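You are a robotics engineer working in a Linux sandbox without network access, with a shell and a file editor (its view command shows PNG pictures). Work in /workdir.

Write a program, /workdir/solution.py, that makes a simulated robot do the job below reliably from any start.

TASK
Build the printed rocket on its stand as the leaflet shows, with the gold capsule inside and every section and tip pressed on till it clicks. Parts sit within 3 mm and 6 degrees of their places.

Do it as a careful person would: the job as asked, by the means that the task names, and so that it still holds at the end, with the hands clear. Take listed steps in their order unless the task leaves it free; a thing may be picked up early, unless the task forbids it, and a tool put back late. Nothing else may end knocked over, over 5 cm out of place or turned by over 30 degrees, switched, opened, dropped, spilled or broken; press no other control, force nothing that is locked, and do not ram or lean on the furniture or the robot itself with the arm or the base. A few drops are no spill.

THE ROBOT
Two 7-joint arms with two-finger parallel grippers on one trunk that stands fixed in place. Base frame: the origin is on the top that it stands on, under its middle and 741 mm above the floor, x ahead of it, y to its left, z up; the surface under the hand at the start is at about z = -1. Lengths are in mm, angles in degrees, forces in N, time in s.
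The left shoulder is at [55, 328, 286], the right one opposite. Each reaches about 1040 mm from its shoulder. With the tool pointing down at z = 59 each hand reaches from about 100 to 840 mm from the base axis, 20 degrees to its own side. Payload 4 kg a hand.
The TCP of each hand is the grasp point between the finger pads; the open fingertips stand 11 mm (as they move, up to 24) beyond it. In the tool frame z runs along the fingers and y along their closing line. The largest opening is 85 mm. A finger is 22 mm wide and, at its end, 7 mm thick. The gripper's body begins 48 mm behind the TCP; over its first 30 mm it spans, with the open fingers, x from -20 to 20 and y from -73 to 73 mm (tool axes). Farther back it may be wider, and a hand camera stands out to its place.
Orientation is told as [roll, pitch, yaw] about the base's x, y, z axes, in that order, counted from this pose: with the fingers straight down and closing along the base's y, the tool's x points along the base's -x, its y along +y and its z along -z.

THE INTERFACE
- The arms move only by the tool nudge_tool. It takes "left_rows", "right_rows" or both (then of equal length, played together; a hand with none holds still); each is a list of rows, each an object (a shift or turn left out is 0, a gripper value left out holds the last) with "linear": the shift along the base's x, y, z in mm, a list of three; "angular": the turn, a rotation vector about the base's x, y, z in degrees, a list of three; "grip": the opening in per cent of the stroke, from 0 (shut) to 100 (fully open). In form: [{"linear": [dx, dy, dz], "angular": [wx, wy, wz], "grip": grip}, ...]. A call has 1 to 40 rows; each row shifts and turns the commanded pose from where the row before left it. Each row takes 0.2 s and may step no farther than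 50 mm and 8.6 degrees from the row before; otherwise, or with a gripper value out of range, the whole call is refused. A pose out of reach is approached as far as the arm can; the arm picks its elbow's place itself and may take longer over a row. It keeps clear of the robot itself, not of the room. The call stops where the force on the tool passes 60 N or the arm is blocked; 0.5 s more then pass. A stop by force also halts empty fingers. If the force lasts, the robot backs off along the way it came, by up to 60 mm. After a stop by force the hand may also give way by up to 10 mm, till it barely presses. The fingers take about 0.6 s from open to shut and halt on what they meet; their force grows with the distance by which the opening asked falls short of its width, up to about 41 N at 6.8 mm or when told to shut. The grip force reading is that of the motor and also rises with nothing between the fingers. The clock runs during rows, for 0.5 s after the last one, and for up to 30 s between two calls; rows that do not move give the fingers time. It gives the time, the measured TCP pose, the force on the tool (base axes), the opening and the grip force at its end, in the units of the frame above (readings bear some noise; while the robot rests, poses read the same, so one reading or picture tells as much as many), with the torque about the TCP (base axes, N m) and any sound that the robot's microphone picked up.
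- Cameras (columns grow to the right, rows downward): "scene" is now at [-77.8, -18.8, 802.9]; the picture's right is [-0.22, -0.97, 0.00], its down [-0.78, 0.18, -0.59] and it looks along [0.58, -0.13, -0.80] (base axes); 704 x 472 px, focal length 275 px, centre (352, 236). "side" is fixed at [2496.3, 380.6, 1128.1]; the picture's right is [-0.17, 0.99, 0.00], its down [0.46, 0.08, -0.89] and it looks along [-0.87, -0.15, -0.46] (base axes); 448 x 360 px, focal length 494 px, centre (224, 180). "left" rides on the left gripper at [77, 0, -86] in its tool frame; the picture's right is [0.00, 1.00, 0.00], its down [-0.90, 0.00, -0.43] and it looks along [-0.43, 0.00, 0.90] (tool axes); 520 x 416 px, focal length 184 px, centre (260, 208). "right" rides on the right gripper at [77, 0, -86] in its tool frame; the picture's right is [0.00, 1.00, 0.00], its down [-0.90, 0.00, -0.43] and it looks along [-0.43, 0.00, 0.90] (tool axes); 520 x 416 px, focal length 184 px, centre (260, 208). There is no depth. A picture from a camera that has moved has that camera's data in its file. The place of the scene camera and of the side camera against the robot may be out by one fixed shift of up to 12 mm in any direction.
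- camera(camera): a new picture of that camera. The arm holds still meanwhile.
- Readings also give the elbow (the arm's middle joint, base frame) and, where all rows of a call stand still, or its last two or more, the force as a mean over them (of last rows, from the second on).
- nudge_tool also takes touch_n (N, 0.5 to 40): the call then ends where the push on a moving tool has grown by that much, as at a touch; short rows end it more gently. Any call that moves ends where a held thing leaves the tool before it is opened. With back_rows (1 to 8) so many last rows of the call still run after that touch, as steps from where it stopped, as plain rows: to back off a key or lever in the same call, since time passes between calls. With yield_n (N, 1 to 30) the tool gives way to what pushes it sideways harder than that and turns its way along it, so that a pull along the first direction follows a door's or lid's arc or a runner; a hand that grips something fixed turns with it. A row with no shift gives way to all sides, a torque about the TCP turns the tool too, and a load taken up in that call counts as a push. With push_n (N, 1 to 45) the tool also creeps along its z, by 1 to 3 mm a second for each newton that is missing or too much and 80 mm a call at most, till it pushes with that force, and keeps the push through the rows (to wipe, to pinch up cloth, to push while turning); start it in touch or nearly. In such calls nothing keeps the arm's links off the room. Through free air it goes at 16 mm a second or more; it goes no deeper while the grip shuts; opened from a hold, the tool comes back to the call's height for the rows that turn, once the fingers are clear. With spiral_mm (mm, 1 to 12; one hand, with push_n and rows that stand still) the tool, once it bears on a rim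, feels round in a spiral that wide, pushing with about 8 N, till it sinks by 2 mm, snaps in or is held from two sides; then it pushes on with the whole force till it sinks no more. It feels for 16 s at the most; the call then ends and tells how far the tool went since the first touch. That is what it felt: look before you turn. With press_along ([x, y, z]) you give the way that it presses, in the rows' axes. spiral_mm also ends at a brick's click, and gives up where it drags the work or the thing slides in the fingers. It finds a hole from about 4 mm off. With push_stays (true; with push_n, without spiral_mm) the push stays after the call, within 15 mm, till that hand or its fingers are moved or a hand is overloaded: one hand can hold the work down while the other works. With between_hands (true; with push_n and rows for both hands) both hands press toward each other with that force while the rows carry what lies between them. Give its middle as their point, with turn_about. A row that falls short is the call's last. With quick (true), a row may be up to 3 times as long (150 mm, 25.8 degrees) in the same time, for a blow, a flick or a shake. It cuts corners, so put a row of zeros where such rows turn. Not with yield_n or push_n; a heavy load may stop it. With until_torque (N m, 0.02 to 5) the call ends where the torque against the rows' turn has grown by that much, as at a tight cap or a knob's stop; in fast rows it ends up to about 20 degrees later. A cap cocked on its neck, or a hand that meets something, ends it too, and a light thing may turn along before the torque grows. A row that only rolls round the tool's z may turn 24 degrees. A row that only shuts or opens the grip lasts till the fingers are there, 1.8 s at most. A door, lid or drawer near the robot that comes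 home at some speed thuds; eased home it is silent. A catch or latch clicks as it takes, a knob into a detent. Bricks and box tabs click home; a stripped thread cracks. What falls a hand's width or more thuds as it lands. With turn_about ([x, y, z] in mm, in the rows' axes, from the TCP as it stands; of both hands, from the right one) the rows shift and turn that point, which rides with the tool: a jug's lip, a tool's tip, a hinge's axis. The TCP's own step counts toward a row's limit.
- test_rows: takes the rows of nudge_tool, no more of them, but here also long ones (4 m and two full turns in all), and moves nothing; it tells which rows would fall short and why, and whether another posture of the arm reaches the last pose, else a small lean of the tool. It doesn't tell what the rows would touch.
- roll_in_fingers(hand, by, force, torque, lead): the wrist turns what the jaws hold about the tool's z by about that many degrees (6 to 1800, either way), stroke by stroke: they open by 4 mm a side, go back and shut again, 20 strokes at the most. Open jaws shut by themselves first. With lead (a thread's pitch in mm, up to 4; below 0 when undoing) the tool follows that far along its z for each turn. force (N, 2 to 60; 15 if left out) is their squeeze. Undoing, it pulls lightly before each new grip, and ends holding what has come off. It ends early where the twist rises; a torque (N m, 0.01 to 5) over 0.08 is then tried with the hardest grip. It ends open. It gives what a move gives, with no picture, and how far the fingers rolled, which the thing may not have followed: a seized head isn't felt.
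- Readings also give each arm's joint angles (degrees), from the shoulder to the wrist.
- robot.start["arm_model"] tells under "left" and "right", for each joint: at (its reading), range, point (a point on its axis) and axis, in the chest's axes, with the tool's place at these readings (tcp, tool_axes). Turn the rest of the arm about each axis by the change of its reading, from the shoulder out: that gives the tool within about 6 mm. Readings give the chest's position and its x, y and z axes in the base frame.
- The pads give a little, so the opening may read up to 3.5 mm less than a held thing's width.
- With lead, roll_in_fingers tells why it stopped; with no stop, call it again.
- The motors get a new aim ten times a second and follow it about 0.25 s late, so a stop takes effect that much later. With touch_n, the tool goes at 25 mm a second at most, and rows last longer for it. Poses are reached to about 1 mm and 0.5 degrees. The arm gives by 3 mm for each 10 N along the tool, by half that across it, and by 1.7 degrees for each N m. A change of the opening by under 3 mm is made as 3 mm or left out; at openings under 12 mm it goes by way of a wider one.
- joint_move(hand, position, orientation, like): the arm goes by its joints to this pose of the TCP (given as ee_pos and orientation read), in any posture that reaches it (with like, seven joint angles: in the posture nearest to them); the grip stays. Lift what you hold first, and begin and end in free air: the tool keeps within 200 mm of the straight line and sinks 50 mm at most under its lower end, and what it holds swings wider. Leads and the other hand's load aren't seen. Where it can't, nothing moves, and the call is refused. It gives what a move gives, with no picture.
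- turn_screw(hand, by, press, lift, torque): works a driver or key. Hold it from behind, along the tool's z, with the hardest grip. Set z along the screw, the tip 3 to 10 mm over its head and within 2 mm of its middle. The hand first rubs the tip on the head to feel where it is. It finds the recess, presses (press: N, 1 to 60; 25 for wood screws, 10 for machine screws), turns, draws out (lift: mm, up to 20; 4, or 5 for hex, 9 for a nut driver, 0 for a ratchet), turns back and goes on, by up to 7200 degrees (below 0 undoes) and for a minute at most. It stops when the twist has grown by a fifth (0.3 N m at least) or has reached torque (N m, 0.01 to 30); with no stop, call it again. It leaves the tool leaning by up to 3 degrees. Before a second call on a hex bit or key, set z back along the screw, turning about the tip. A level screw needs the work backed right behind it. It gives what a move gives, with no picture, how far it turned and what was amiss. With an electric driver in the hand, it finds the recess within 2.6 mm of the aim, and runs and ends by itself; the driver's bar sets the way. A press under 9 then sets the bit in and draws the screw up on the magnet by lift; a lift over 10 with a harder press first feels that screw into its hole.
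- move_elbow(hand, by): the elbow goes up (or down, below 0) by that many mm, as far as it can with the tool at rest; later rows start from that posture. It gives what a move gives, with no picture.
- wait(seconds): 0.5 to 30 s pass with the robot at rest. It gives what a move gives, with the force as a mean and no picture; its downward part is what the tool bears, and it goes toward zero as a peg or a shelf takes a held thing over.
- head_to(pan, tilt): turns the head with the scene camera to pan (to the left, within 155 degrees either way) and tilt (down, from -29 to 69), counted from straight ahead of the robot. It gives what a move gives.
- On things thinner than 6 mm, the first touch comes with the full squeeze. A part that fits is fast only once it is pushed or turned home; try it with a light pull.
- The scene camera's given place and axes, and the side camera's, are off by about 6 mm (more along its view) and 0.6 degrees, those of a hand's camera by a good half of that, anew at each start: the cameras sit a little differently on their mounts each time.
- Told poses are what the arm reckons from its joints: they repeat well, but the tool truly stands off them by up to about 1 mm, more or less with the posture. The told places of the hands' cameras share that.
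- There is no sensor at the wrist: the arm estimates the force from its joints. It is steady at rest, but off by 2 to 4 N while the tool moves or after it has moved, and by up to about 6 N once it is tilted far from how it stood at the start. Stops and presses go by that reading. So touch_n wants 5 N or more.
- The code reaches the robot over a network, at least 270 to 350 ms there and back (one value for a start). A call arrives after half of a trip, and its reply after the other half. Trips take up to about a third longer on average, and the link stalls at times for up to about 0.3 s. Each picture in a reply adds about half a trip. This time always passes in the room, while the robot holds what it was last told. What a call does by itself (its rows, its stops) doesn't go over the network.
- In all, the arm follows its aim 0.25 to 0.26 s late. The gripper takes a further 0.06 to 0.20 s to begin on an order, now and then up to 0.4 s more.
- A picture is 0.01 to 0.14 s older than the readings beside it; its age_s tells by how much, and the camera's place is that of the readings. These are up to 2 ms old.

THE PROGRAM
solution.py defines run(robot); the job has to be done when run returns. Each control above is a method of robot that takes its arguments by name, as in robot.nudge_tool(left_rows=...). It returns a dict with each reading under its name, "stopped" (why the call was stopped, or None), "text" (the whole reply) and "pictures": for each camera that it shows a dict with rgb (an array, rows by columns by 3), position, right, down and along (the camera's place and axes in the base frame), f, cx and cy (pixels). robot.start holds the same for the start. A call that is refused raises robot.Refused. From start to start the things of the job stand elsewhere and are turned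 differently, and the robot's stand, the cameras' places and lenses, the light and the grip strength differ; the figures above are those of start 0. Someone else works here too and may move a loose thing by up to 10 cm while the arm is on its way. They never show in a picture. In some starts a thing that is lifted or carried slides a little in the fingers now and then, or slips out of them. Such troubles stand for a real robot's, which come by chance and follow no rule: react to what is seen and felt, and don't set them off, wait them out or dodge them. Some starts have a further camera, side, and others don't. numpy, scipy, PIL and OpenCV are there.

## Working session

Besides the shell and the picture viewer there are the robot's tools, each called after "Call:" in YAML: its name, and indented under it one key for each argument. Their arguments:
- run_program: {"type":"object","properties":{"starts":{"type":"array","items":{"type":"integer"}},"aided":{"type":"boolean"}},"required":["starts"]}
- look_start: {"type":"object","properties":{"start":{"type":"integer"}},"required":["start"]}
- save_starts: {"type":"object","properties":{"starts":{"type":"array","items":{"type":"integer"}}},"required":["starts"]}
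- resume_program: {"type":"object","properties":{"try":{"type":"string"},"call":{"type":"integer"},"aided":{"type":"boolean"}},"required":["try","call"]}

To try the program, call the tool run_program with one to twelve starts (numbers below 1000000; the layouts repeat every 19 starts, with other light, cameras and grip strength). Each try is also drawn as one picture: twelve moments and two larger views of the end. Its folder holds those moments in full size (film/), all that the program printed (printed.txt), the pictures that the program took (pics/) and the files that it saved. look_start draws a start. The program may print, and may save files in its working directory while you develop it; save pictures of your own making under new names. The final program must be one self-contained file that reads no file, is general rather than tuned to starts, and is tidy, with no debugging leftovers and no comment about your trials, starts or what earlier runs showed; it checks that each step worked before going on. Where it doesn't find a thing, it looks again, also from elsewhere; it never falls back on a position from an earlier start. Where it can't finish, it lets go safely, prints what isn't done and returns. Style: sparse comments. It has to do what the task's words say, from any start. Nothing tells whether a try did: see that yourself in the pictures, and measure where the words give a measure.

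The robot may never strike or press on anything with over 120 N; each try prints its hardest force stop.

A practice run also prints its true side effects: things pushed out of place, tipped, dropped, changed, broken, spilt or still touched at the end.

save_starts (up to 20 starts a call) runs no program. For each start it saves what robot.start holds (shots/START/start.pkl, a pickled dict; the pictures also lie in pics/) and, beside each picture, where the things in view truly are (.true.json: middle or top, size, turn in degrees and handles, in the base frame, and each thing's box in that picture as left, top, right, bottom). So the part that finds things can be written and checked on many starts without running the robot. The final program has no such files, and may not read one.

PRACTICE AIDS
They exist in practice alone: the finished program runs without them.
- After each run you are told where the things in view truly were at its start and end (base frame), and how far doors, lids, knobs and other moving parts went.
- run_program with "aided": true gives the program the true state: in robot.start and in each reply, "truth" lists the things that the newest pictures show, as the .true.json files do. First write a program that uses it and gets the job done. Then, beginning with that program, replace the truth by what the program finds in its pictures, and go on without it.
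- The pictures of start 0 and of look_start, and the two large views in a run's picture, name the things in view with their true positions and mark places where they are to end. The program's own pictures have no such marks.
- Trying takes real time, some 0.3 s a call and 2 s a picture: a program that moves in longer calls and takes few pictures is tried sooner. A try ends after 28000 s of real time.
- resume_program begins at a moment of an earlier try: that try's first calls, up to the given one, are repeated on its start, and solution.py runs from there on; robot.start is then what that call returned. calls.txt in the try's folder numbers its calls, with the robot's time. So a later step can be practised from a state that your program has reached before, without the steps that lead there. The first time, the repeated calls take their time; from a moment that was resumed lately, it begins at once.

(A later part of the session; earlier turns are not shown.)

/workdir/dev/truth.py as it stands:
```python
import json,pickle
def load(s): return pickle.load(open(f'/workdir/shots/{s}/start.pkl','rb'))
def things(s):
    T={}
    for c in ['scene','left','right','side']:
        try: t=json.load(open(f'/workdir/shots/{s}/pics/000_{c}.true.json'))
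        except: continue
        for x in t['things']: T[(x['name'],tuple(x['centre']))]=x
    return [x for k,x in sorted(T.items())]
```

View /workdir/dev/m1.png

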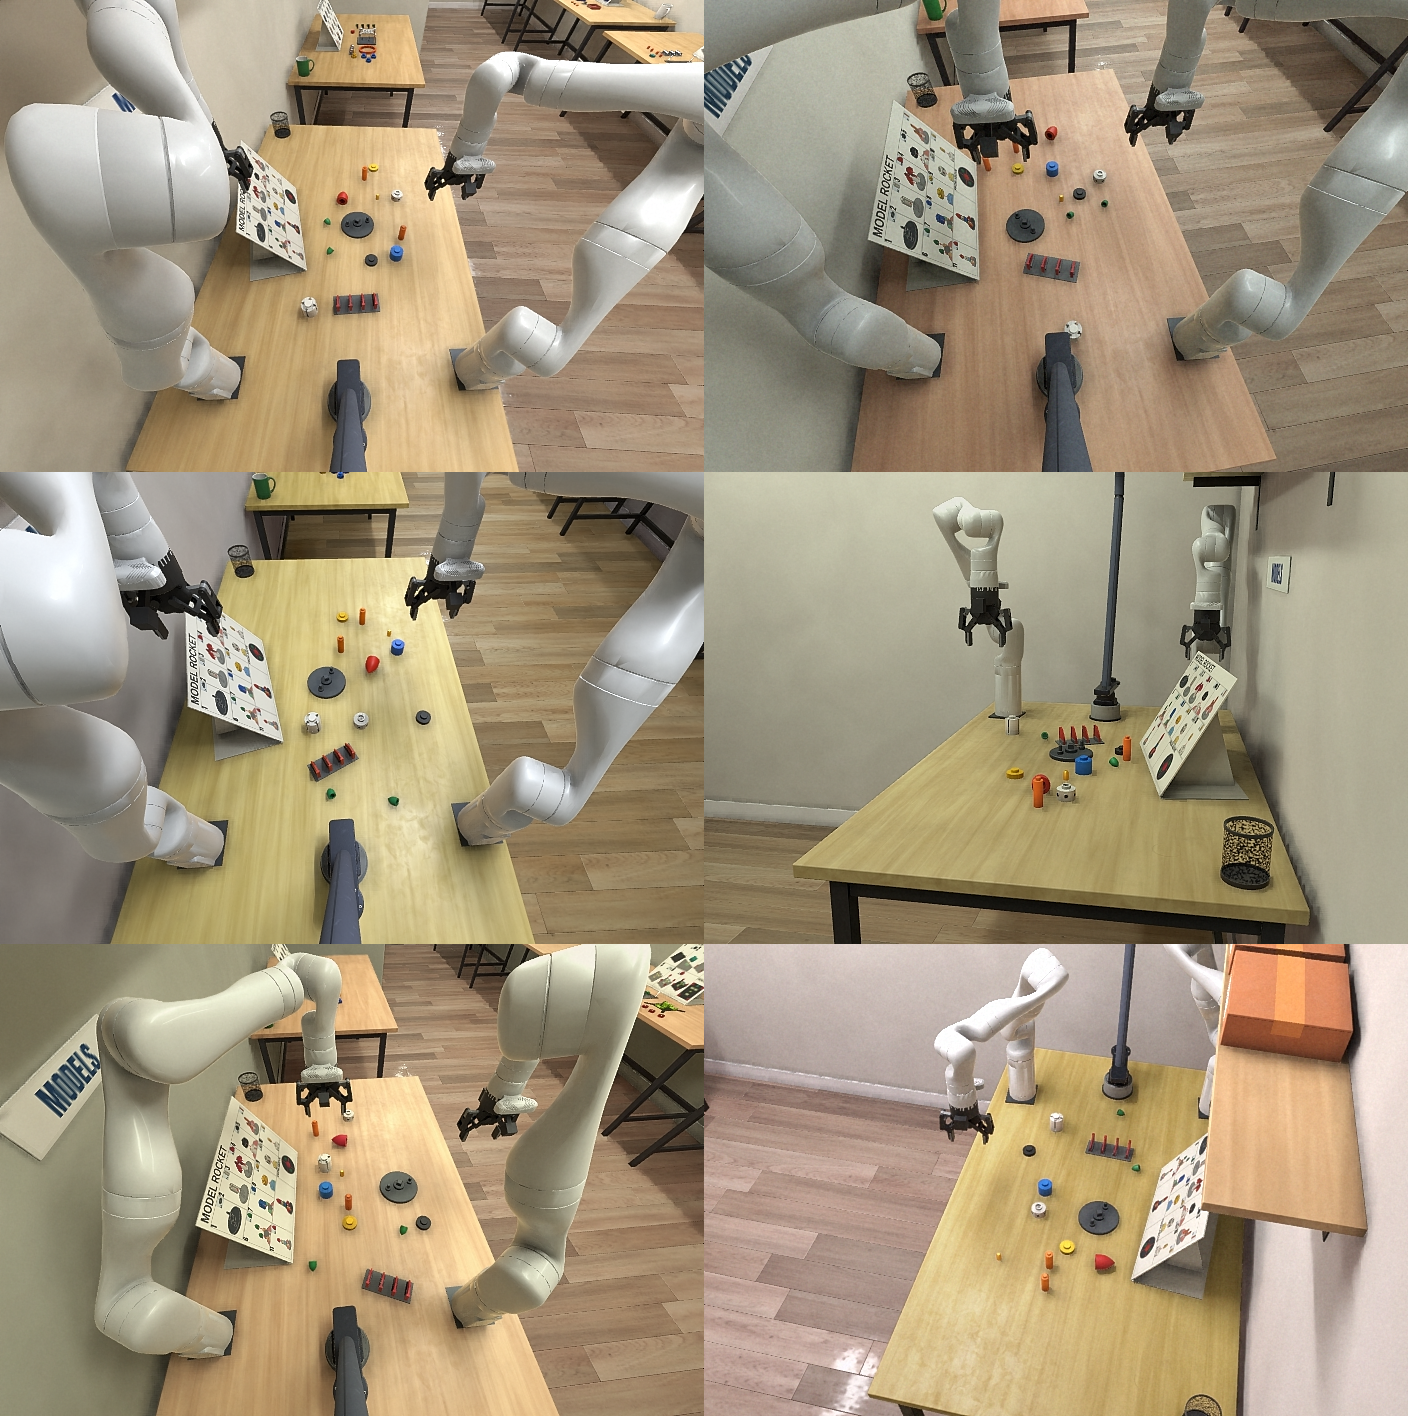

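View /workdir/dev/m2.png

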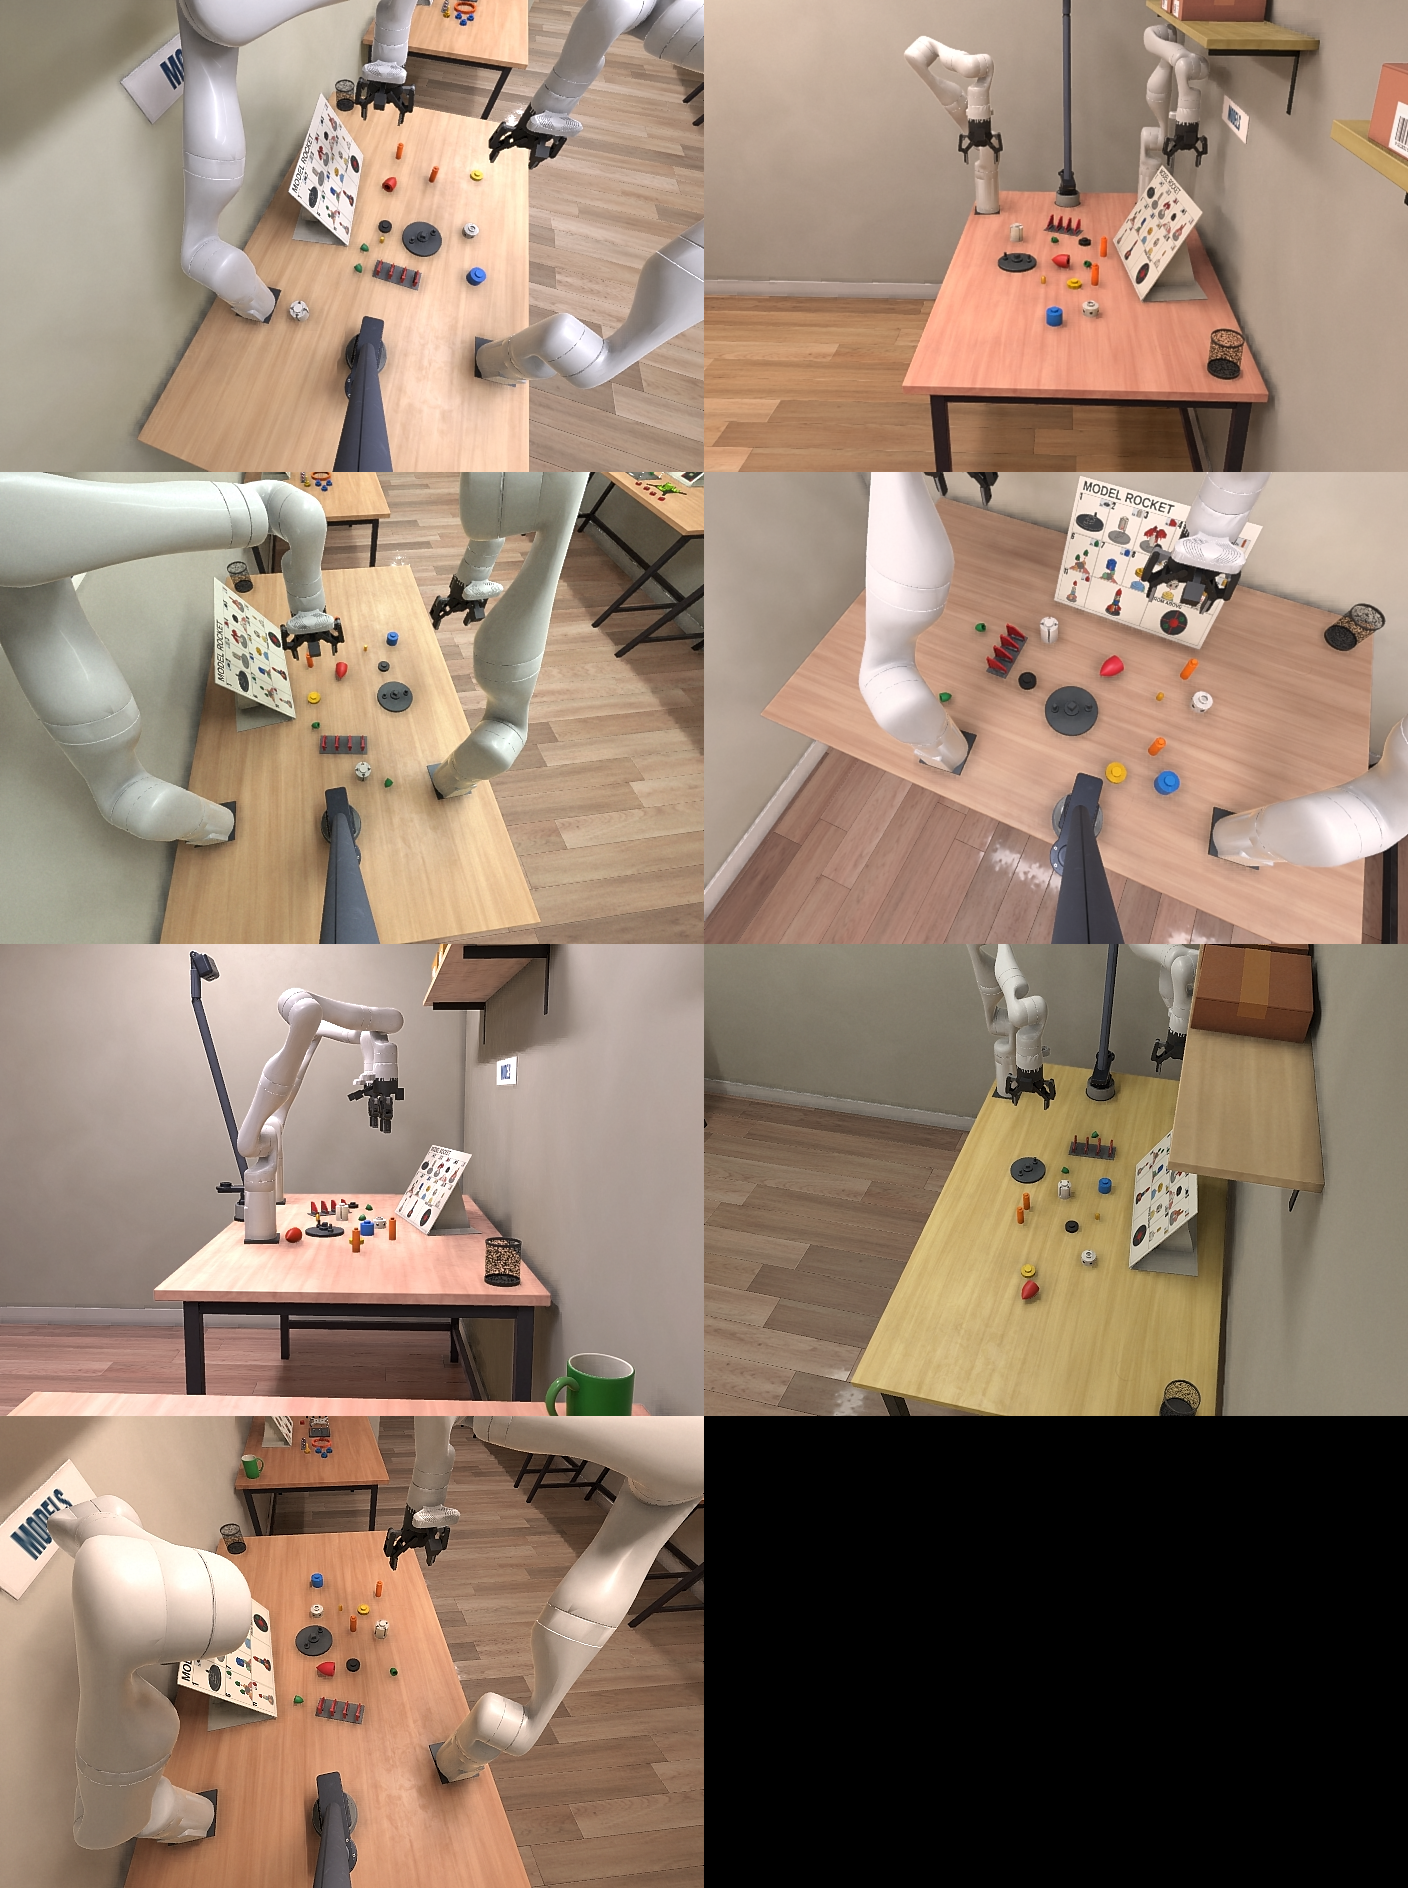

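```bash
cd /workdir/dev; python3 - <<'E'
from truth import *
import numpy as np
from PIL import Image
d=load(15); c=d['pictures']['scene']
def ray(c,u,v): return c['along']+c['right']*(u-c['cx'])/c['f']+c['down']*(v-c['cy'])/c['f']
for u,v in [(351,131),(499,176),(374,5),(558,52)]:
    r=ray(c,u,v)
    for z in (0,240,260): print(u,v,z,c['position']+r*(z-c['position'][2])/r[2])
im=load(4)['pictures']['scene']['rgb'][170:330,410:580]
im2=d['pictures']['left']['rgb']
Image.fromarray(np.hstack([np.array(Image.fromarray(im).resize((884,832),Image.LANCZOS)),np.array(Image.fromarray(im2).resize((1040,832),Image.LANCZOS))])).save('a.png')
E
```

```text
351 131 0 [569.94312524 233.56402361   0.        ]
351 131 240 [367.1813444  168.58324669 240.        ]
351 131 260 [350.28452933 163.16818195 260.        ]
499 176 0 [ 5.41973901e+02 -1.96639737e+02 -1.13686838e-13]
499 176 240 [ 347.73823938 -130.47749033  240.        ]
499 176 260 [ 331.55193427 -124.96396976  260.        ]
374 5 0 [1148.52548582  330.19739666    0.        ]
374 5 240 [769.38904914 235.7589676  240.        ]
374 5 260 [737.79434609 227.88909851 260.        ]
558 52 0 [1094.4514077  -317.73363145    0.        ]
558 52 240 [ 731.79887645 -214.65720372  240.        ]
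558 52 260 [ 701.57783218 -206.06750141  260.        ]
```

View /workdir/dev/a.png

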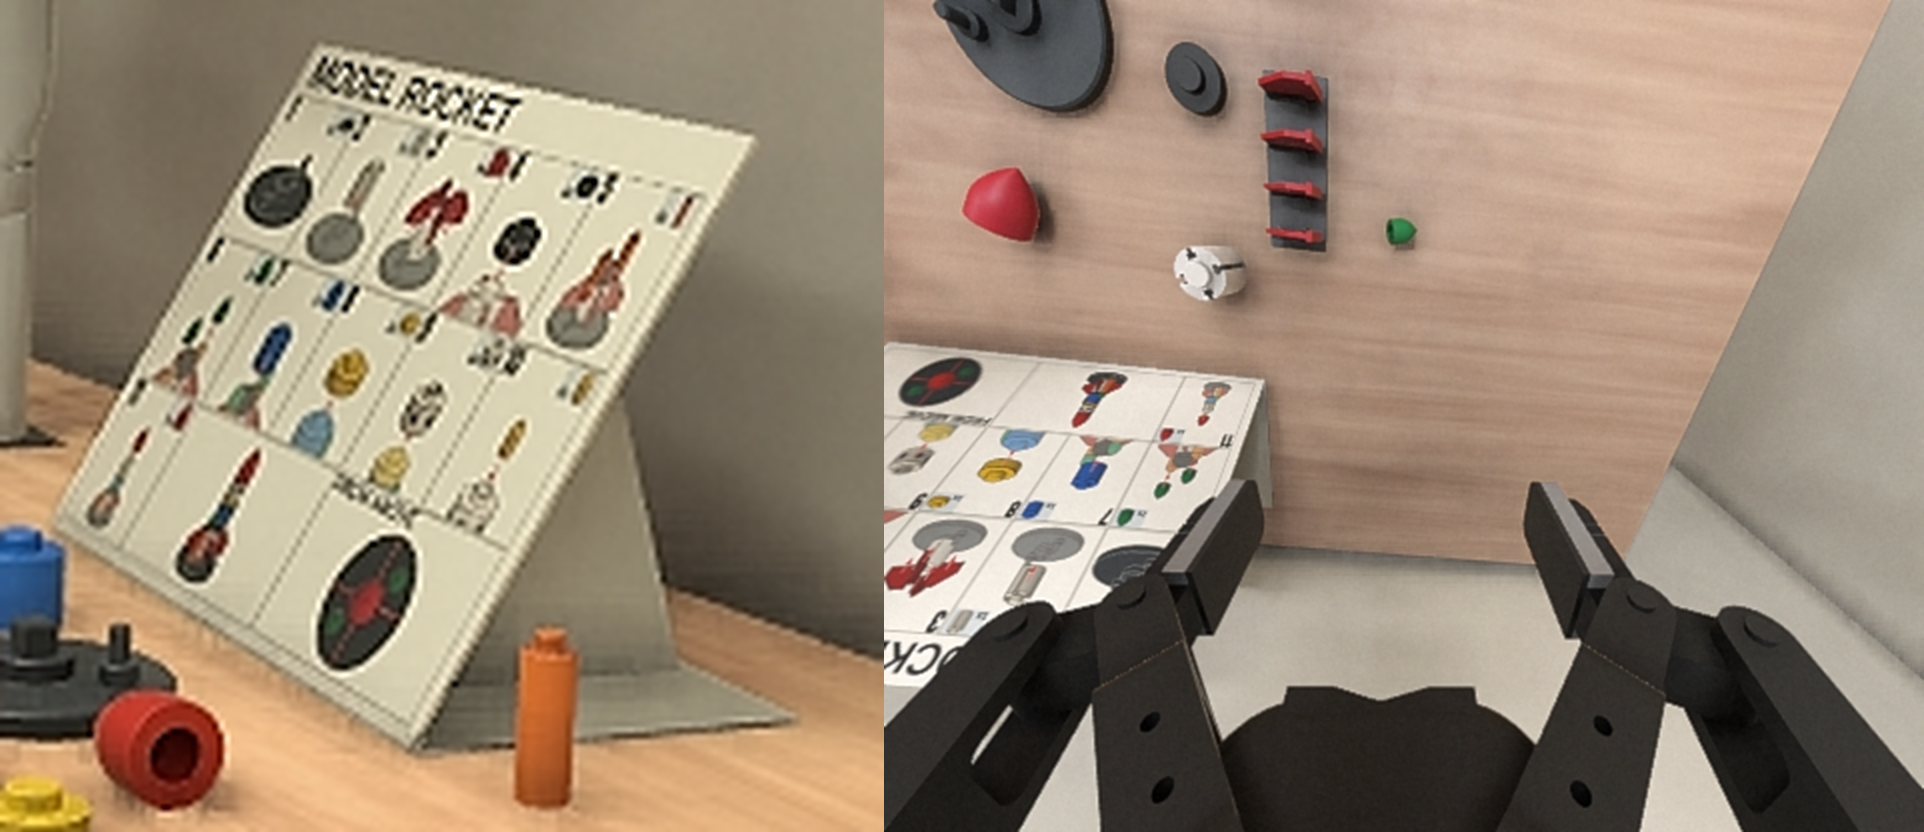

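```bash
cd /workdir/dev; cat > lib0.py <<'E'
import numpy as np, cv2, pickle
from scipy.spatial.transform import Rotation as Rot
R0=np.diag([-1.,1,-1])
CAM_P=np.array([77.,0,-86]); CAM_R=np.array([[0,1,0],[-0.9026,0,-0.4305],[-0.4305,0,0.9026]]).T
def Rz(a): return Rot.from_euler('z',a,degrees=True).as_matrix()
def Ry(a): return Rot.from_euler('y',a,degrees=True).as_matrix()
def Rx(a): return Rot.from_euler('x',a,degrees=True).as_matrix()
def unit(v): v=np.asarray(v,float); return v/np.linalg.norm(v)
class Bot:
    def __init__(s,robot):
        s.r=robot; s.last=robot.start; s.n=0
    def pose(s,h):
        return np.array(s.last[h+'_ee_pos'],float), Rot.from_euler('xyz',s.last[h+'_orientation'],degrees=True).as_matrix()@R0
    def rows(s,h,p,R,step=45,astep=8):
        p0,Ra=s.pose(h)
        if p is None: p=p0
        if R is None: R=Ra
        d=np.asarray(p,float)-p0; w=Rot.from_matrix(R@Ra.T).as_rotvec(degrees=True)
        n=max(1,int(np.ceil(max(np.linalg.norm(d)/step,np.linalg.norm(w)/astep))))
        return [{'linear':(d/n).tolist(),'angular':(w/n).tolist()} for _ in range(n)]
    def nudge(s,h,rows,show=False,**k):
        s.last=s.r.nudge_tool(**{h+'_rows':rows},**k)
        if show or s.last['stopped']: print(s.brief(h))
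        return s.last
    def brief(s,h):
        L=s.last
        return ' | '.join(l for l in L['text'].split('\n') if not l.startswith(('left' if h=='right' else 'right','chest','head',h+'_elbow')))
    def go(s,h,p=None,R=None,grip=None,step=45,show=False,**k):
        rows=s.rows(h,p,R,step)
        if grip is not None: rows[0]['grip']=grip
        while rows:
            s.nudge(h,rows[:40],show,**k); rows=rows[40:]
        q,Q=s.pose(h)
        if p is not None and np.linalg.norm(q-p)>2 and not k: print('short',h,np.round(p),q, s.brief(h))
    def snap(s,h,name):
        o=s.r.camera(camera=h); c=o['pictures'][h]
        pickle.dump((c,{k:v for k,v in o.items() if k!='pictures'}),open(name+'.pkl','wb'))
        return c
def cam_pose(eye,target,down):
    a=unit(np.array(target,float)-eye); d=np.array(down,float); d=unit(d-a*(d@a)); r=np.cross(d,a)
    R=np.array([r,d,a]).T@CAM_R.T
    return np.array(eye,float)-R@CAM_P,R
E
cat > e1.py <<'E'
def run(robot):
    b=Bot(robot)
    print([m for m in dir(robot) if not m.startswith('_')])
    print(robot.start.keys()); print(robot.start['truth'])
    o=robot.nudge_tool(right_rows=[{'linear':[0,0,10]}]); b.last=o
    print(o['text']); print(o.keys(), o['pictures'].keys())
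    o=robot.test_rows(right_rows=[{'linear':[900,0,10]}]); print(o)
    o=robot.test_rows(right_rows=[{'linear':[10,0,10]}]); print(o)
    o=robot.camera(camera='right'); print(o['text'],o.keys())
    A=np.array([570,234,0.]);B=np.array([542,-197,0.]);up=unit([165,-10,260]);n=unit(np.cross(B-A,up))
    if n[2]<0:n=-n
    i=0
    for v in (225,140,70):
        for u in ((0.2,0.5,0.8) if i%2==0 else (0.8,0.5,0.2)):
            t=A+(B-A)*u+up*v
            p,R=cam_pose(t+n*150,t,up)
            b.go('right',p,R,show=i==0)
            b.snap('right',f'leaf{i}'); i+=1
E
cat lib0.py e1.py > ../solution.py
```

```text
(no output)
```

Call:
run_program:
  starts: [15]
  aided: true

```text
start 15: the program ran to its end; ended at 24 s after 22 calls; force stops 0; side effects: none; picture: runs/002_start15/film.png
truly, at the start (base frame, mm): rocket stand middle [244.0, 84.0, 13.0], turned -116.0 degrees; tail section middle [443.0, 204.0, 23.0], turned -166.0 degrees; fin middle [298.0, 297.0, 20.0], turned -96.0 degrees; fin middle [334.0, 293.0, 20.0], turned -96.0 degrees; fin middle [371.0, 290.0, 20.0], turned -96.0 degrees; fin middle [408.0, 286.0, 20.0], turned -96.0 degrees; capsule middle [344.0, -119.0, 5.0], turned 10.0 degrees; booster middle [429.0, -171.0, 29.0], turned -48.0 degrees; booster middle [203.0, -130.0, 29.0], turned -148.0 degrees; collar middle [289.0, 214.0, 4.0], turned -174.0 degrees; tank section middle [131.0, -169.0, 16.0], turned -22.0 degrees; band middle [124.0, -57.0, 4.0], turned 43.0 degrees; cabin section middle [358.0, -218.0, 10.0], turned 136.0 degrees; nose cone middle [378.0, 22.0, 14.0], turned -128.0 degrees; booster tip middle [185.0, 392.0, 2.0], turned -16.0 degrees; booster tip middle [405.0, 393.0, 2.0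], turned 69.0 degrees
truly, at the end (base frame, mm): rocket stand middle [244.0, 84.0, 13.0], turned -116.0 degrees; tail section middle [443.0, 204.0, 23.0], turned -166.0 degrees; fin middle [298.0, 297.0, 20.0], turned -96.0 degrees; fin middle [334.0, 293.0, 20.0], turned -96.0 degrees; fin middle [371.0, 290.0, 20.0], turned -96.0 degrees; fin middle [408.0, 286.0, 20.0], turned -96.0 degrees; capsule middle [344.0, -119.0, 5.0], turned 10.0 degrees; booster middle [429.0, -171.0, 29.0], turned -48.0 degrees; booster middle [203.0, -130.0, 29.0], turned -148.0 degrees; collar middle [289.0, 214.0, 4.0], turned -174.0 degrees; tank section middle [131.0, -169.0, 16.0], turned -22.0 degrees; band middle [124.0, -57.0, 4.0], turned 43.0 degrees; cabin section middle [358.0, -218.0, 10.0], turned 136.0 degrees; nose cone middle [378.0, 22.0, 14.0], turned -128.0 degrees; booster tip middle [185.0, 392.0, 2.0], turned -16.0 degrees; booster tip middle [405.0, 393.0, 2.0], turned 69.0 degrees
.0, 'tilt': 0, 'foot_top_z': [-8.0, 33.0]}, {'name': 'tail section', 'centre': [443.0, 204.0, 23.0], 'size': [47.0, 47.0, 62.0], 'yaw': -166.0, 'tilt': 0, 'foot_top_z': [-8.0, 54.0]}, {'name': 'fin', 'centre': [298.0, 297.0, 20.0], 'size': [49.0, 9.0, 46.0], 'yaw': -96.0, 'tilt': 0, 'foot_top_z': [-3.0, 43.0]}, {'name': 'fin', 'centre': [334.0, 293.0, 20.0], 'size': [49.0, 9.0, 46.0], 'yaw': -96.0, 'tilt': 0, 'foot_top_z': [-3.0, 43.0]}, {'name': 'fin', 'centre': [371.0, 290.0, 20.0], 'size': [49.0, 9.0, 46.0], 'yaw': -96.0, 'tilt': 0, 'foot_top_z': [-3.0, 43.0]}, {'name': 'fin', 'centre': [408.0, 286.0, 20.0], 'size': [49.0, 9.0, 46.0], 'yaw': -96.0, 'tilt': 0, 'foot_top_z': [-3.0, 43.0]}, {'name': 'capsule', 'centre': [344.0, -119.0, 5.0], 'size': [16.0, 16.0, 26.0], 'yaw': 10.0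, 'tilt': 0, 'foot_top_z': [-8.0, 18.0]}, {'name': 'booster', 'centre': [429.0, -171.0, 29.0], 'size': [23.0, 23.0, 73.0], 'yaw': -48.0, 'tilt': 0, 'foot_top_z': [-8.0, 66.0]}, {'name': 'booster', 'centre': [203.0, -130.0, 29.0], 'size': [23.0, 23.0, 73.0], 'yaw': -148.0, 'tilt': 0, 'foot_top_z': [-8.0, 66.0]}, {'name': 'collar', 'centre': [289.0, 214.0, 4.0], 'size': [47.0, 47.0, 22.0], 'yaw': -174.0, 'tilt': 0, 'foot_top_z': [-8.0, 15.0]}, {'name': 'tank section', 'centre': [131.0, -169.0, 16.0], 'size': [47.0, 47.0, 47.0], 'yaw': -22.0, 'tilt': 0, 'foot_top_z': [-8.0, 39.0]}, {'name': 'band', 'centre': [124.0, -57.0, 4.0], 'size': [47.0, 47.0, 22.0], 'yaw': 43.0, 'tilt': 0, 'foot_top_z': [-8.0, 15.0]}, {'name': 'cabin section', 'centre': [358.0, -218.0, 10.0], 'size': [47.0, 47.0, 36.0], 'yaw': 136.0, 'tilt': 0, 'foot_top_z': [-8.0, 28.0]}, {'name': 'nose cone', 'centre': [378.0, 22.0, 14.0], 'size': [47.0, 44.0, 60.0], 'yaw': -128.0, 'tilt': 92, 'foot_top_z': [-9.0, 37.0]}, {'name': 'booster tip', 'centre': [185.0, 392.0, 2.0], 'size': [23.0, 23.0, 29.0], 'yaw': -16.0, 'tilt': 114, 'foot_top_z': [-16.0, 21.0]}, {'name': 'booster tip', 'centre': [405.0, 393.0, 2.0], 'size': [23.0, 23.0, 29.0], 'yaw': 69.0, 'tilt': 114, 'foot_top_z': [-16.0, 21.0]}], 'pictures': {}}
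taken dict_keys(['stopped', 'text', 'taken', 'truth', 'pictures'])
clock: 5.0 | right_ee_pos: [669.3, 141.8, 239.2] | right_orientation: [-0.4, -31.9, -3.4] | right_contact_force: [3.5, -2.7, -0.2] | right_wrist_torque: [0.32, 0.21, 0.31] | right_opening: 85.1 | right_gripper_force: 0.1 | right_joint angles: [47.1, 55.0, -0.2, 39.5, 27.0, 66.7, 122.5] | right joints allow a turn about the tool's z of: [320.0, -60.0]
```

```bash
cd /workdir; ls runs/002_start15 runs/002_start15/*/ | head -60; cut -c1-900 runs/002_start15/printed.txt; cut -c1-200 runs/002_start15/calls.txt | head; python3 - <<'E'
import pickle,numpy as np,cv2
from PIL import Image
ims=[pickle.load(open(f'runs/002_start15/leaf{i}.pkl','rb'))[0]['rgb'] for i in range(9)]
ims=[cv2.resize(np.rot90(im,2)[100:],None,fx=1.25,fy=1.25,interpolation=cv2.INTER_CUBIC) for im in ims]
Image.fromarray(np.vstack([np.hstack(ims[0:3]),np.hstack(ims[3:6][::-1]),np.hstack(ims[6:9])])).save('dev/a.png')
E
```

```text
runs/002_start15:
calls.txt
film
film.png
leaf0.pkl
leaf1.pkl
leaf2.pkl
leaf3.pkl
leaf4.pkl
leaf5.pkl
leaf6.pkl
leaf7.pkl
leaf8.pkl
pics
printed.txt
solution.py

runs/002_start15/film/:
00_0s.png
01_0s.png
02_5s.png
03_5s.png
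04_11s.png
05_11s.png
06_16s.png
07_16s.png
08_21s.png
09_21s.png
10_24s.png
11_24s.png

runs/002_start15/pics/:
000_left.json
000_left.png
000_right.json
000_right.png
000_scene.json
000_scene.png
000_side.json
000_side.png
004_right.json
004_right.png
006_right.json
006_right.png
009_right.json
009_right.png
011_right.json
011_right.png
014_right.json
014_right.png
016_right.json
016_right.png
018_right.json
018_right.png
021_right.json
021_right.png
023_right.json
023_right.png
026_right.json
026_right.png
['Refused', 'start']
dict_keys(['stopped', 'text', 'clock', 'left_ee_pos', 'left_orientation', 'left_contact_force', 'left_wrist_torque', 'left_opening', 'left_gripper_force', 'left_joint angles', 'left_elbow', 'right_ee_pos', 'right_orientation', 'right_contact_force', 'right_wrist_torque', 'right_opening', 'right_gripper_force', 'right_joint angles', 'right_elbow', 'chest position', 'chest axes', 'head pan, tilt', 'truth', 'pictures', 'arm_model'])
[{'name': 'rocket stand', 'centre': [244.0, 84.0, 13.0], 'size': [132.0, 132.0, 40.0], 'yaw': -116.0, 'tilt': 0, 'foot_top_z': [-8.0, 33.0]}, {'name': 'tail section', 'centre': [443.0, 204.0, 23.0], 'size': [47.0, 47.0, 62.0], 'yaw': -166.0, 'tilt': 0, 'foot_top_z': [-8.0, 54.0]}, {'name': 'fin', 'centre': [298.0, 297.0, 20.0], 'size': [49.0, 9.0, 46.0], 'yaw': -96.0, 'tilt': 0, 'foot_top_z': [-3.0, 43.0]}, {'name': 'fin', 'centre': [334.0, 293.0, 20.0], 'size': [49.0, 9.0, 46.0], 'yaw': -96.0, 'tilt': 0, 'foot_top_z': [-3.0, 43.0]}, {'name': 'fin', 'centre': [371.0, 290.0, 20.0], 'size': [49.0, 9.0, 46.0], 'yaw': -96.0, 'tilt': 0, 'foot_top_z': [-3.0, 43.0]}, {'name': 'fin', 'centre': [408.0, 286.0, 20.0], 'size': [49.0, 9.0, 46.0], 'yaw': -96.0, 'tilt': 0, 'foot_top_z': [-3.0, 43.0]}, {'name': 'capsule', 'centre': [344.0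, -119.0, 5.0], 'size': [16.0, 16.0, 26.0], 'yaw': 10.0, 'tilt': 0
clock: 0.9
left_ee_pos: [489.1, 392.3, 328.4]
left_orientation: [-0.1, -0.1, 0.1]
left_contact_force: [0.0, 0.1, 0.0]
left_wrist_torque: [-0.02, -0.03, 0.01]
left_opening: 85.1
left_gripper_force: 0.0
left_joint angles: [37.1, 28.5, 73.9, 83.9, -27.4, 87.8, -144.2]
left_elbow: [231.1, 214.0, 652.9]
right_ee_pos: [371.2, -60.5, 312.1]
right_orientation: [0.0, -0.1, 0.0]
right_contact_force: [1.5, -1.2, -0.2]
right_wrist_torque: [0.14, 0.17, 0.07]
right_opening: 85.1
right_gripper_force: 0.0
right_joint angles: [31.7, 15.1, -11.9, 88.3, 3.3, 76.9, 136.0]
right_elbow: [155.0, -278.0, 692.0]
right joints allow a turn about the tool's z of: [360.0, -40.0]
chest position: [0.1, 0.0, 285.8]
chest axes: [[1.0, 0.0, 0.0], [0.0, 1.0, 0.0], [0.0, 0.0, 1.0]]
head pan, tilt: [17.5, 65.3]
dict_keys(['stopped', 'text', 'clock', 'left_ee_pos', 'left_orientation', 'left_contact_force', 'left_wrist_torque', 'left_opening', 'left_gripper_force', 'left_joint angles', 'left_elbow', 'right_ee_pos', 'right_orientation', 'right_contact_force', 'right_wrist_torque', 'right_opening', 'right_gripper_force', 'right_joint angles', 'right_elbow', "right joints allow a turn about the tool's z of", 'chest position', 'chest axes', 'head pan, tilt', 'truth', 'pictures']) dict_keys([])
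{'stopped': None, 'text': 'right hand would fall short: row 1 (row 1: joint 4, 6 at its end (1 is at the shoulder); short by 617.0 mm and 0.0 degrees; no clear posture reaches the last pose from here)', 'right hand would fall short': 'row 1 (row 1: joint 4, 6 at its end (1 is at the shoulder); short by 617.0 mm and 0.0 degrees; no clear posture reaches the last pose from here)', 'truth': [{'name': 'rocket stand', 'centre': [244.0, 84.0, 13.0], 'size': [132.0, 132.0, 40.0], 'yaw': -116.0, 'tilt': 0, 'foot_top_z': [-8.0, 33.0]}, {'name': 'tail section', 'centre': [443.0, 204.0, 23.0], 'size': [47.0, 47.0, 62.0], 'yaw': -166.0, 'tilt': 0, 'foot_top_z': [-8.0, 54.0]}, {'name': 'fin', 'centre': [298.0, 297.0, 20.0], 'size': [49.0, 9.0, 46.0], 'yaw': -96.0, 'tilt': 0, 'foot_top_z': [-3.0, 43.0]}, {'name': 'fin', 'centre': [334.0, 293.0, 20.0], 'size': [49.0, 9.0, 46.0], 'yaw': -96.0, 'tilt': 0
{'stopped': None, 'text': 'every row is in reach', 'every row is in reach': '', 'truth': [{'name': 'rocket stand', 'centre': [244.0, 84.0, 13.0], 'size': [132.0, 132.0, 40.0], 'yaw': -116.0, 'tilt': 0, 'foot_top_z': [-8.0, 33.0]}, {'name': 'tail section', 'centre': [443.0, 204.0, 23.0], 'size': [47.0, 47.0, 62.0], 'yaw': -166.0, 'tilt': 0, 'foot_top_z': [-8.0, 54.0]}, {'name': 'fin', 'centre': [298.0, 297.0, 20.0], 'size': [49.0, 9.0, 46.0], 'yaw': -96.0, 'tilt': 0, 'foot_top_z': [-3.0, 43.0]}, {'name': 'fin', 'centre': [334.0, 293.0, 20.0], 'size': [49.0, 9.0, 46.0], 'yaw': -96.0, 'tilt': 0, 'foot_top_z': [-3.0, 43.0]}, {'name': 'fin', 'centre': [371.0, 290.0, 20.0], 'size': [49.0, 9.0, 46.0], 'yaw': -96.0, 'tilt': 0, 'foot_top_z': [-3.0, 43.0]}, {'name': 'fin', 'centre': [408.0, 286.0, 20.0], 'size': [49.0, 9.0, 46.0], 'yaw': -96.0, 'tilt': 0, 'foot_top_z': [-3.0, 43.0]}, {'name': 'cap
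taken dict_keys(['stopped', 'text', 'taken', 'truth', 'pictures'])
clock: 5.0 | right_ee_pos: [669.3, 141.8, 239.2] | right_orientation: [-0.4, -31.9, -3.4] | right_contact_force: [3.5, -2.7, -0.2] | right_wrist_torque: [0.32, 0.21, 0.31] | right_opening: 85.1 | right_gripper_force: 0.1 | right_joint angles: [47.1, 55.0, -0.2, 39.5, 27.0, 66.7, 122.5] | right joints allow a turn about the tool's z of: [320.0, -60.0]
1 0.9 s nudge_tool
2 1.3 s test_rows
3 1.8 s test_rows
4 2.2 s camera
5 5.0 s nudge_tool
6 5.3 s camera
7 7.1 s nudge_tool
8 7.5 s camera
9 9.1 s nudge_tool
10 9.4 s camera
```

View /workdir/dev/a.png

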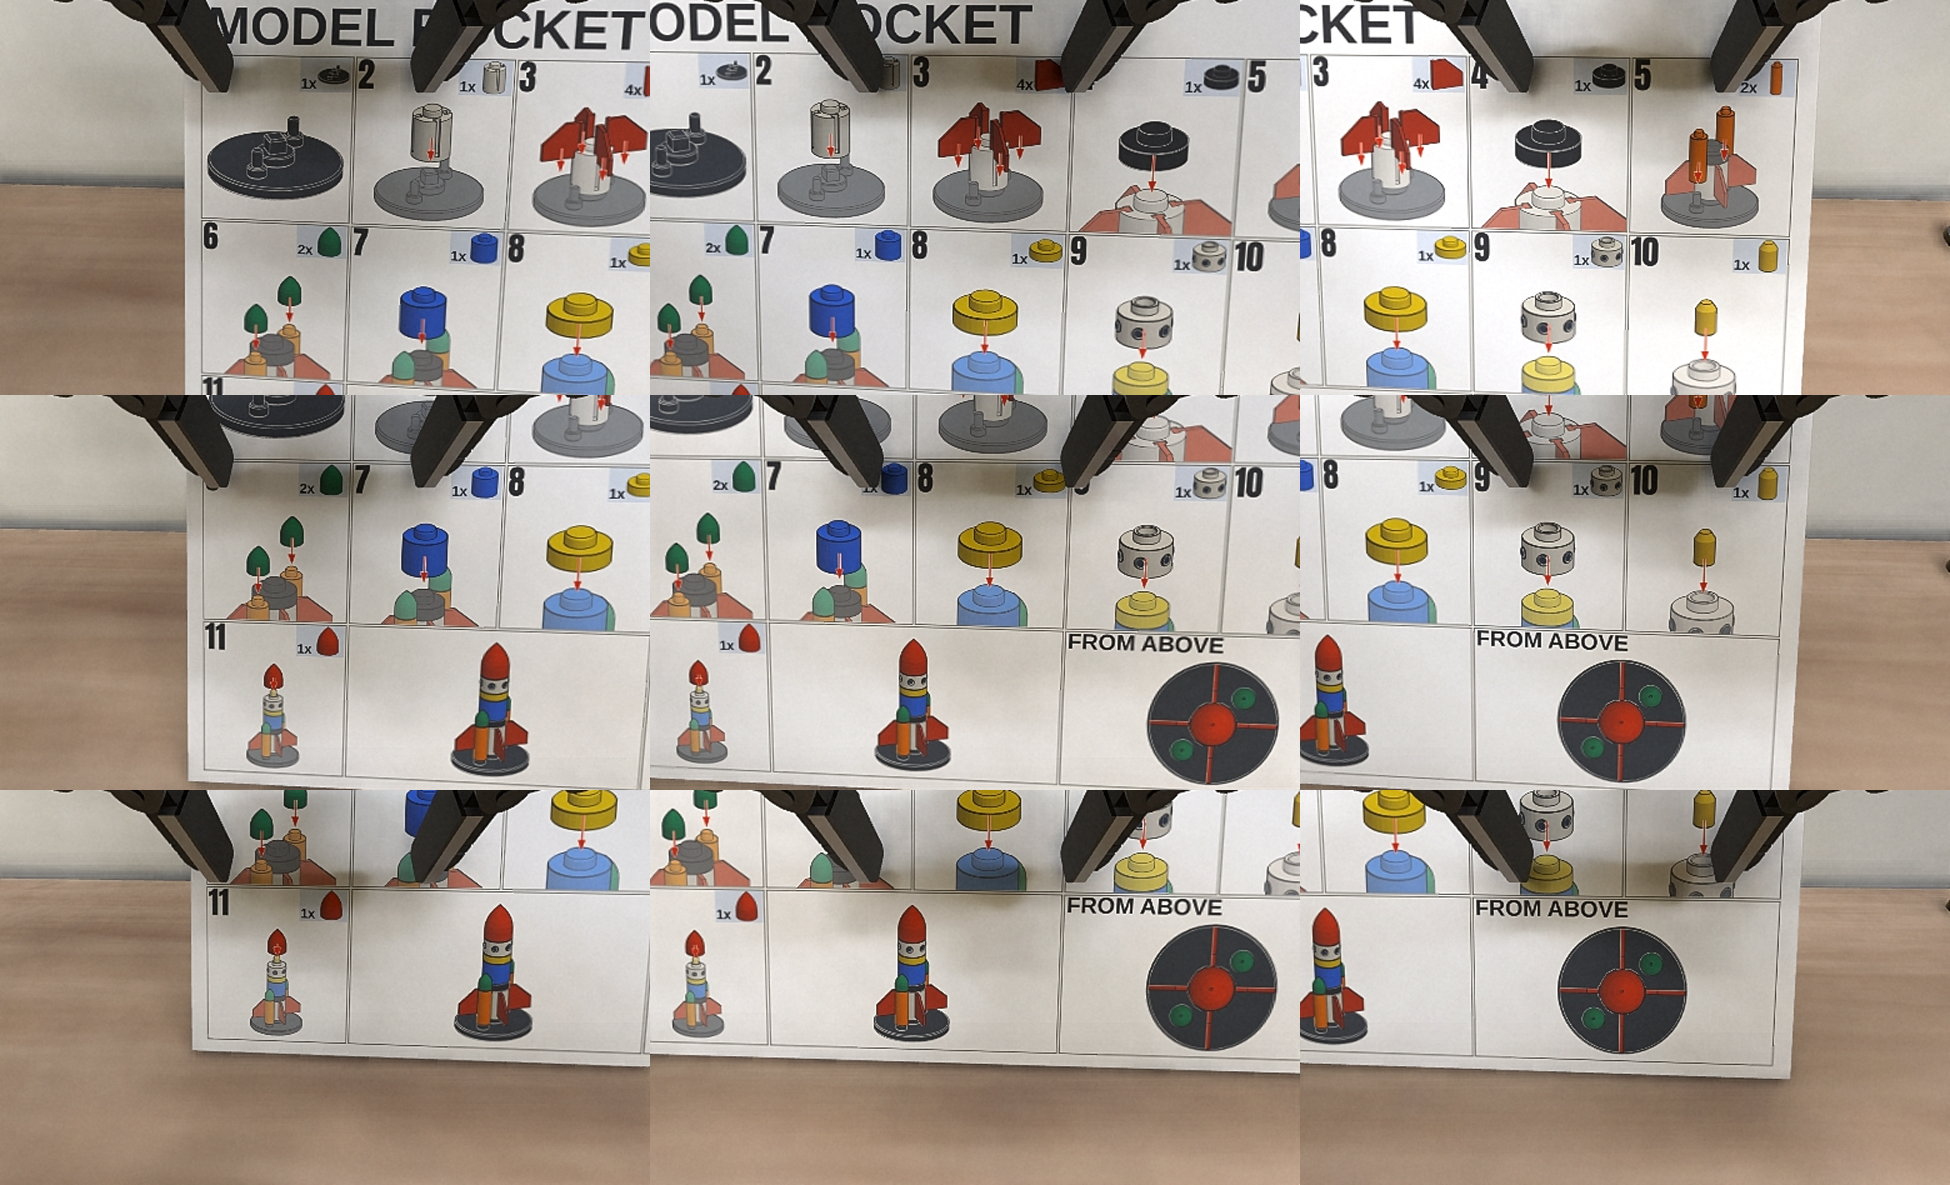

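View /workdir/runs/002_start15/film.png

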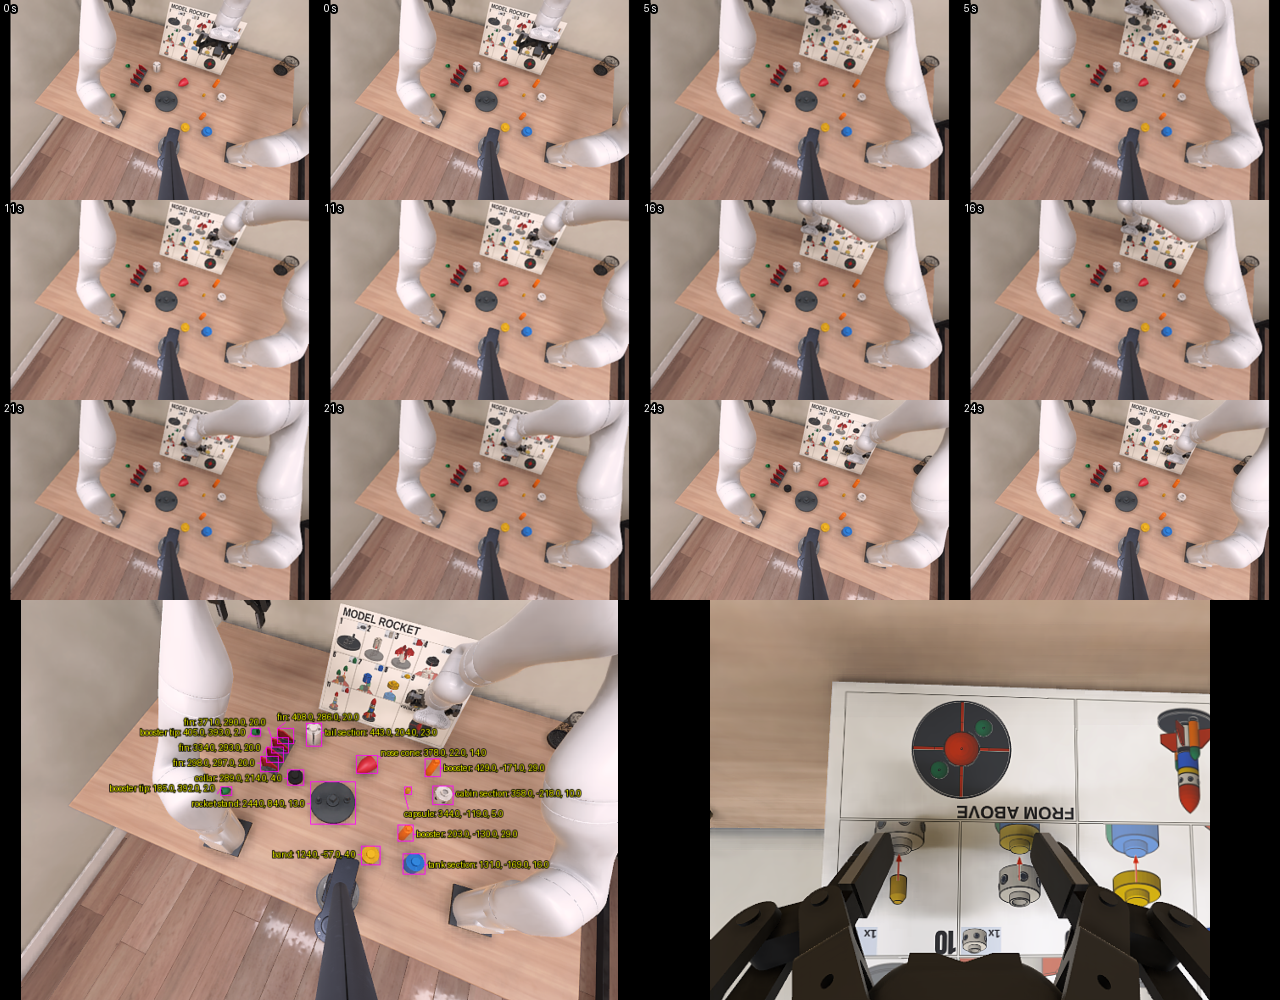

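```bash
cd /workdir/dev; cat >> lib0.py <<'E'
def ext(w): return 11+np.sqrt(57.15**2-(w/2-5.4)**2)-43.5
def down(yaw): return Rz(yaw)@R0
def wrap(a,p=360): return (a+p/2)%p-p/2
E
cat > e2.py <<'E'
def run(robot):
    b=Bot(robot)
    T=robot.start['truth']
    get=lambda n,i=0:[t for t in T if t['name']==n][i]
    z0=-7.7
    RL=np.array([[0,0,1],[-1,0,0],[0,-1,0.]]).T
    RL=np.array([[0,0,1],np.cross([0,-1,0],[0,0,1]),[0,-1,0.]]).T
    H=np.array([400,-120,400.])
    PL=H-RL@np.array([77,0,-10.])
    b.go('left',[450,250,380.],None)
    b.go('left',PL+[0,150,0],RL,show=True)
    b.go('right',[380,-200,420],down(0))
    b.go('left',PL,RL,show=True)
    for name,i,yaw,tipz,w in [('tail section',0,14+45-90,35,47),('fin',0,-96+180,25,4),('collar',0,0,3,47),('booster',1,0,45,23),('tank section',0,0,20,47),('band',0,0,3,47),('cabin section',0,0,10,47),('capsule',0,0,8,16),('nose cone',0,-128+180,8,47),('booster tip',0,-16,2,23)]:
        t=get(name,i); c=np.array(t['centre']); key=name.replace(' ','')[:8]
        G=np.array([c[0],c[1],z0+tipz+ext(w)])
        b.go('left',PL+[0,0,100],RL)
        b.go('right',[380,-200,200],down(0))
        b.go('right',[c[0],c[1],150],down(yaw),grip=min(100,(w+30)/.85))
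        b.go('right',[c[0],c[1],G[2]+30],down(yaw)); b.snap('right',key+'_a')
        b.go('right',G,down(yaw)); b.snap('right',key+'_b')
        b.nudge('right',[{'grip':0}]); print(name,b.brief('right'))
        b.go('right',[c[0],c[1],150],down(yaw)); b.snap('right',key+'_c')
        b.go('right',[380,-200,200],down(0))
        b.go('right',H+[0,-80,40],down(0))
        b.go('left',PL,RL)
        off=(G[2]-c[2])
        for k,R in enumerate([down(90),Rx(45)@down(90),Rx(80)@down(90),down(0)]):
            b.go('right',H-R[:,2]*off+[0,-10*(k==3),0],R); b.snap('left',f'{key}_{k}')
        b.go('right',H+[0,-80,40],down(0))
        b.go('left',PL+[0,0,100],RL)
        b.go('right',[380,-200,200],down(0))
        b.go('right',[c[0],c[1],150],down(yaw))
        b.go('right',G+[0,0,10],down(yaw))
        b.go('right',G+[0,0,0.3],down(yaw),step=3)
        b.nudge('right',[{'grip':min(100,(w+30)/.85)}])
        b.go('right',[c[0],c[1],150],down(yaw))
    c=np.array(get('rocket stand')['centre'])
    for k,yaw in enumerate([0,60,120]):
        R=down(yaw)
        b.go('right',[c[0],c[1],100],R,grip=100)
        b.go('right',[c[0],c[1],62],R);b.snap('right',f'stand_{k}')
    R=down(0); b.go('right',[c[0]+60,c[1],100],R);b.go('right',[c[0]+70,c[1],55],R);b.snap('right',f'stand_3')
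    c=np.array(get('tail section')['centre'])
    b.go('right',[c[0]-60,c[1],120],R);b.go('right',[c[0]+60,c[1],100],R);b.go('right',[c[0]+70,c[1],40],R);b.snap('right',f'stand_4')
    b.go('right',[c[0]+60,c[1],100],R)
    c=np.array(get('fin',1)['centre'])
    b.go('right',[c[0]+60,c[1],100],R);b.go('right',[c[0]+70,c[1],62],R);b.snap('right',f'stand_5')
E
cat lib0.py e2.py > ../solution.py
```

```text
(no output)
```

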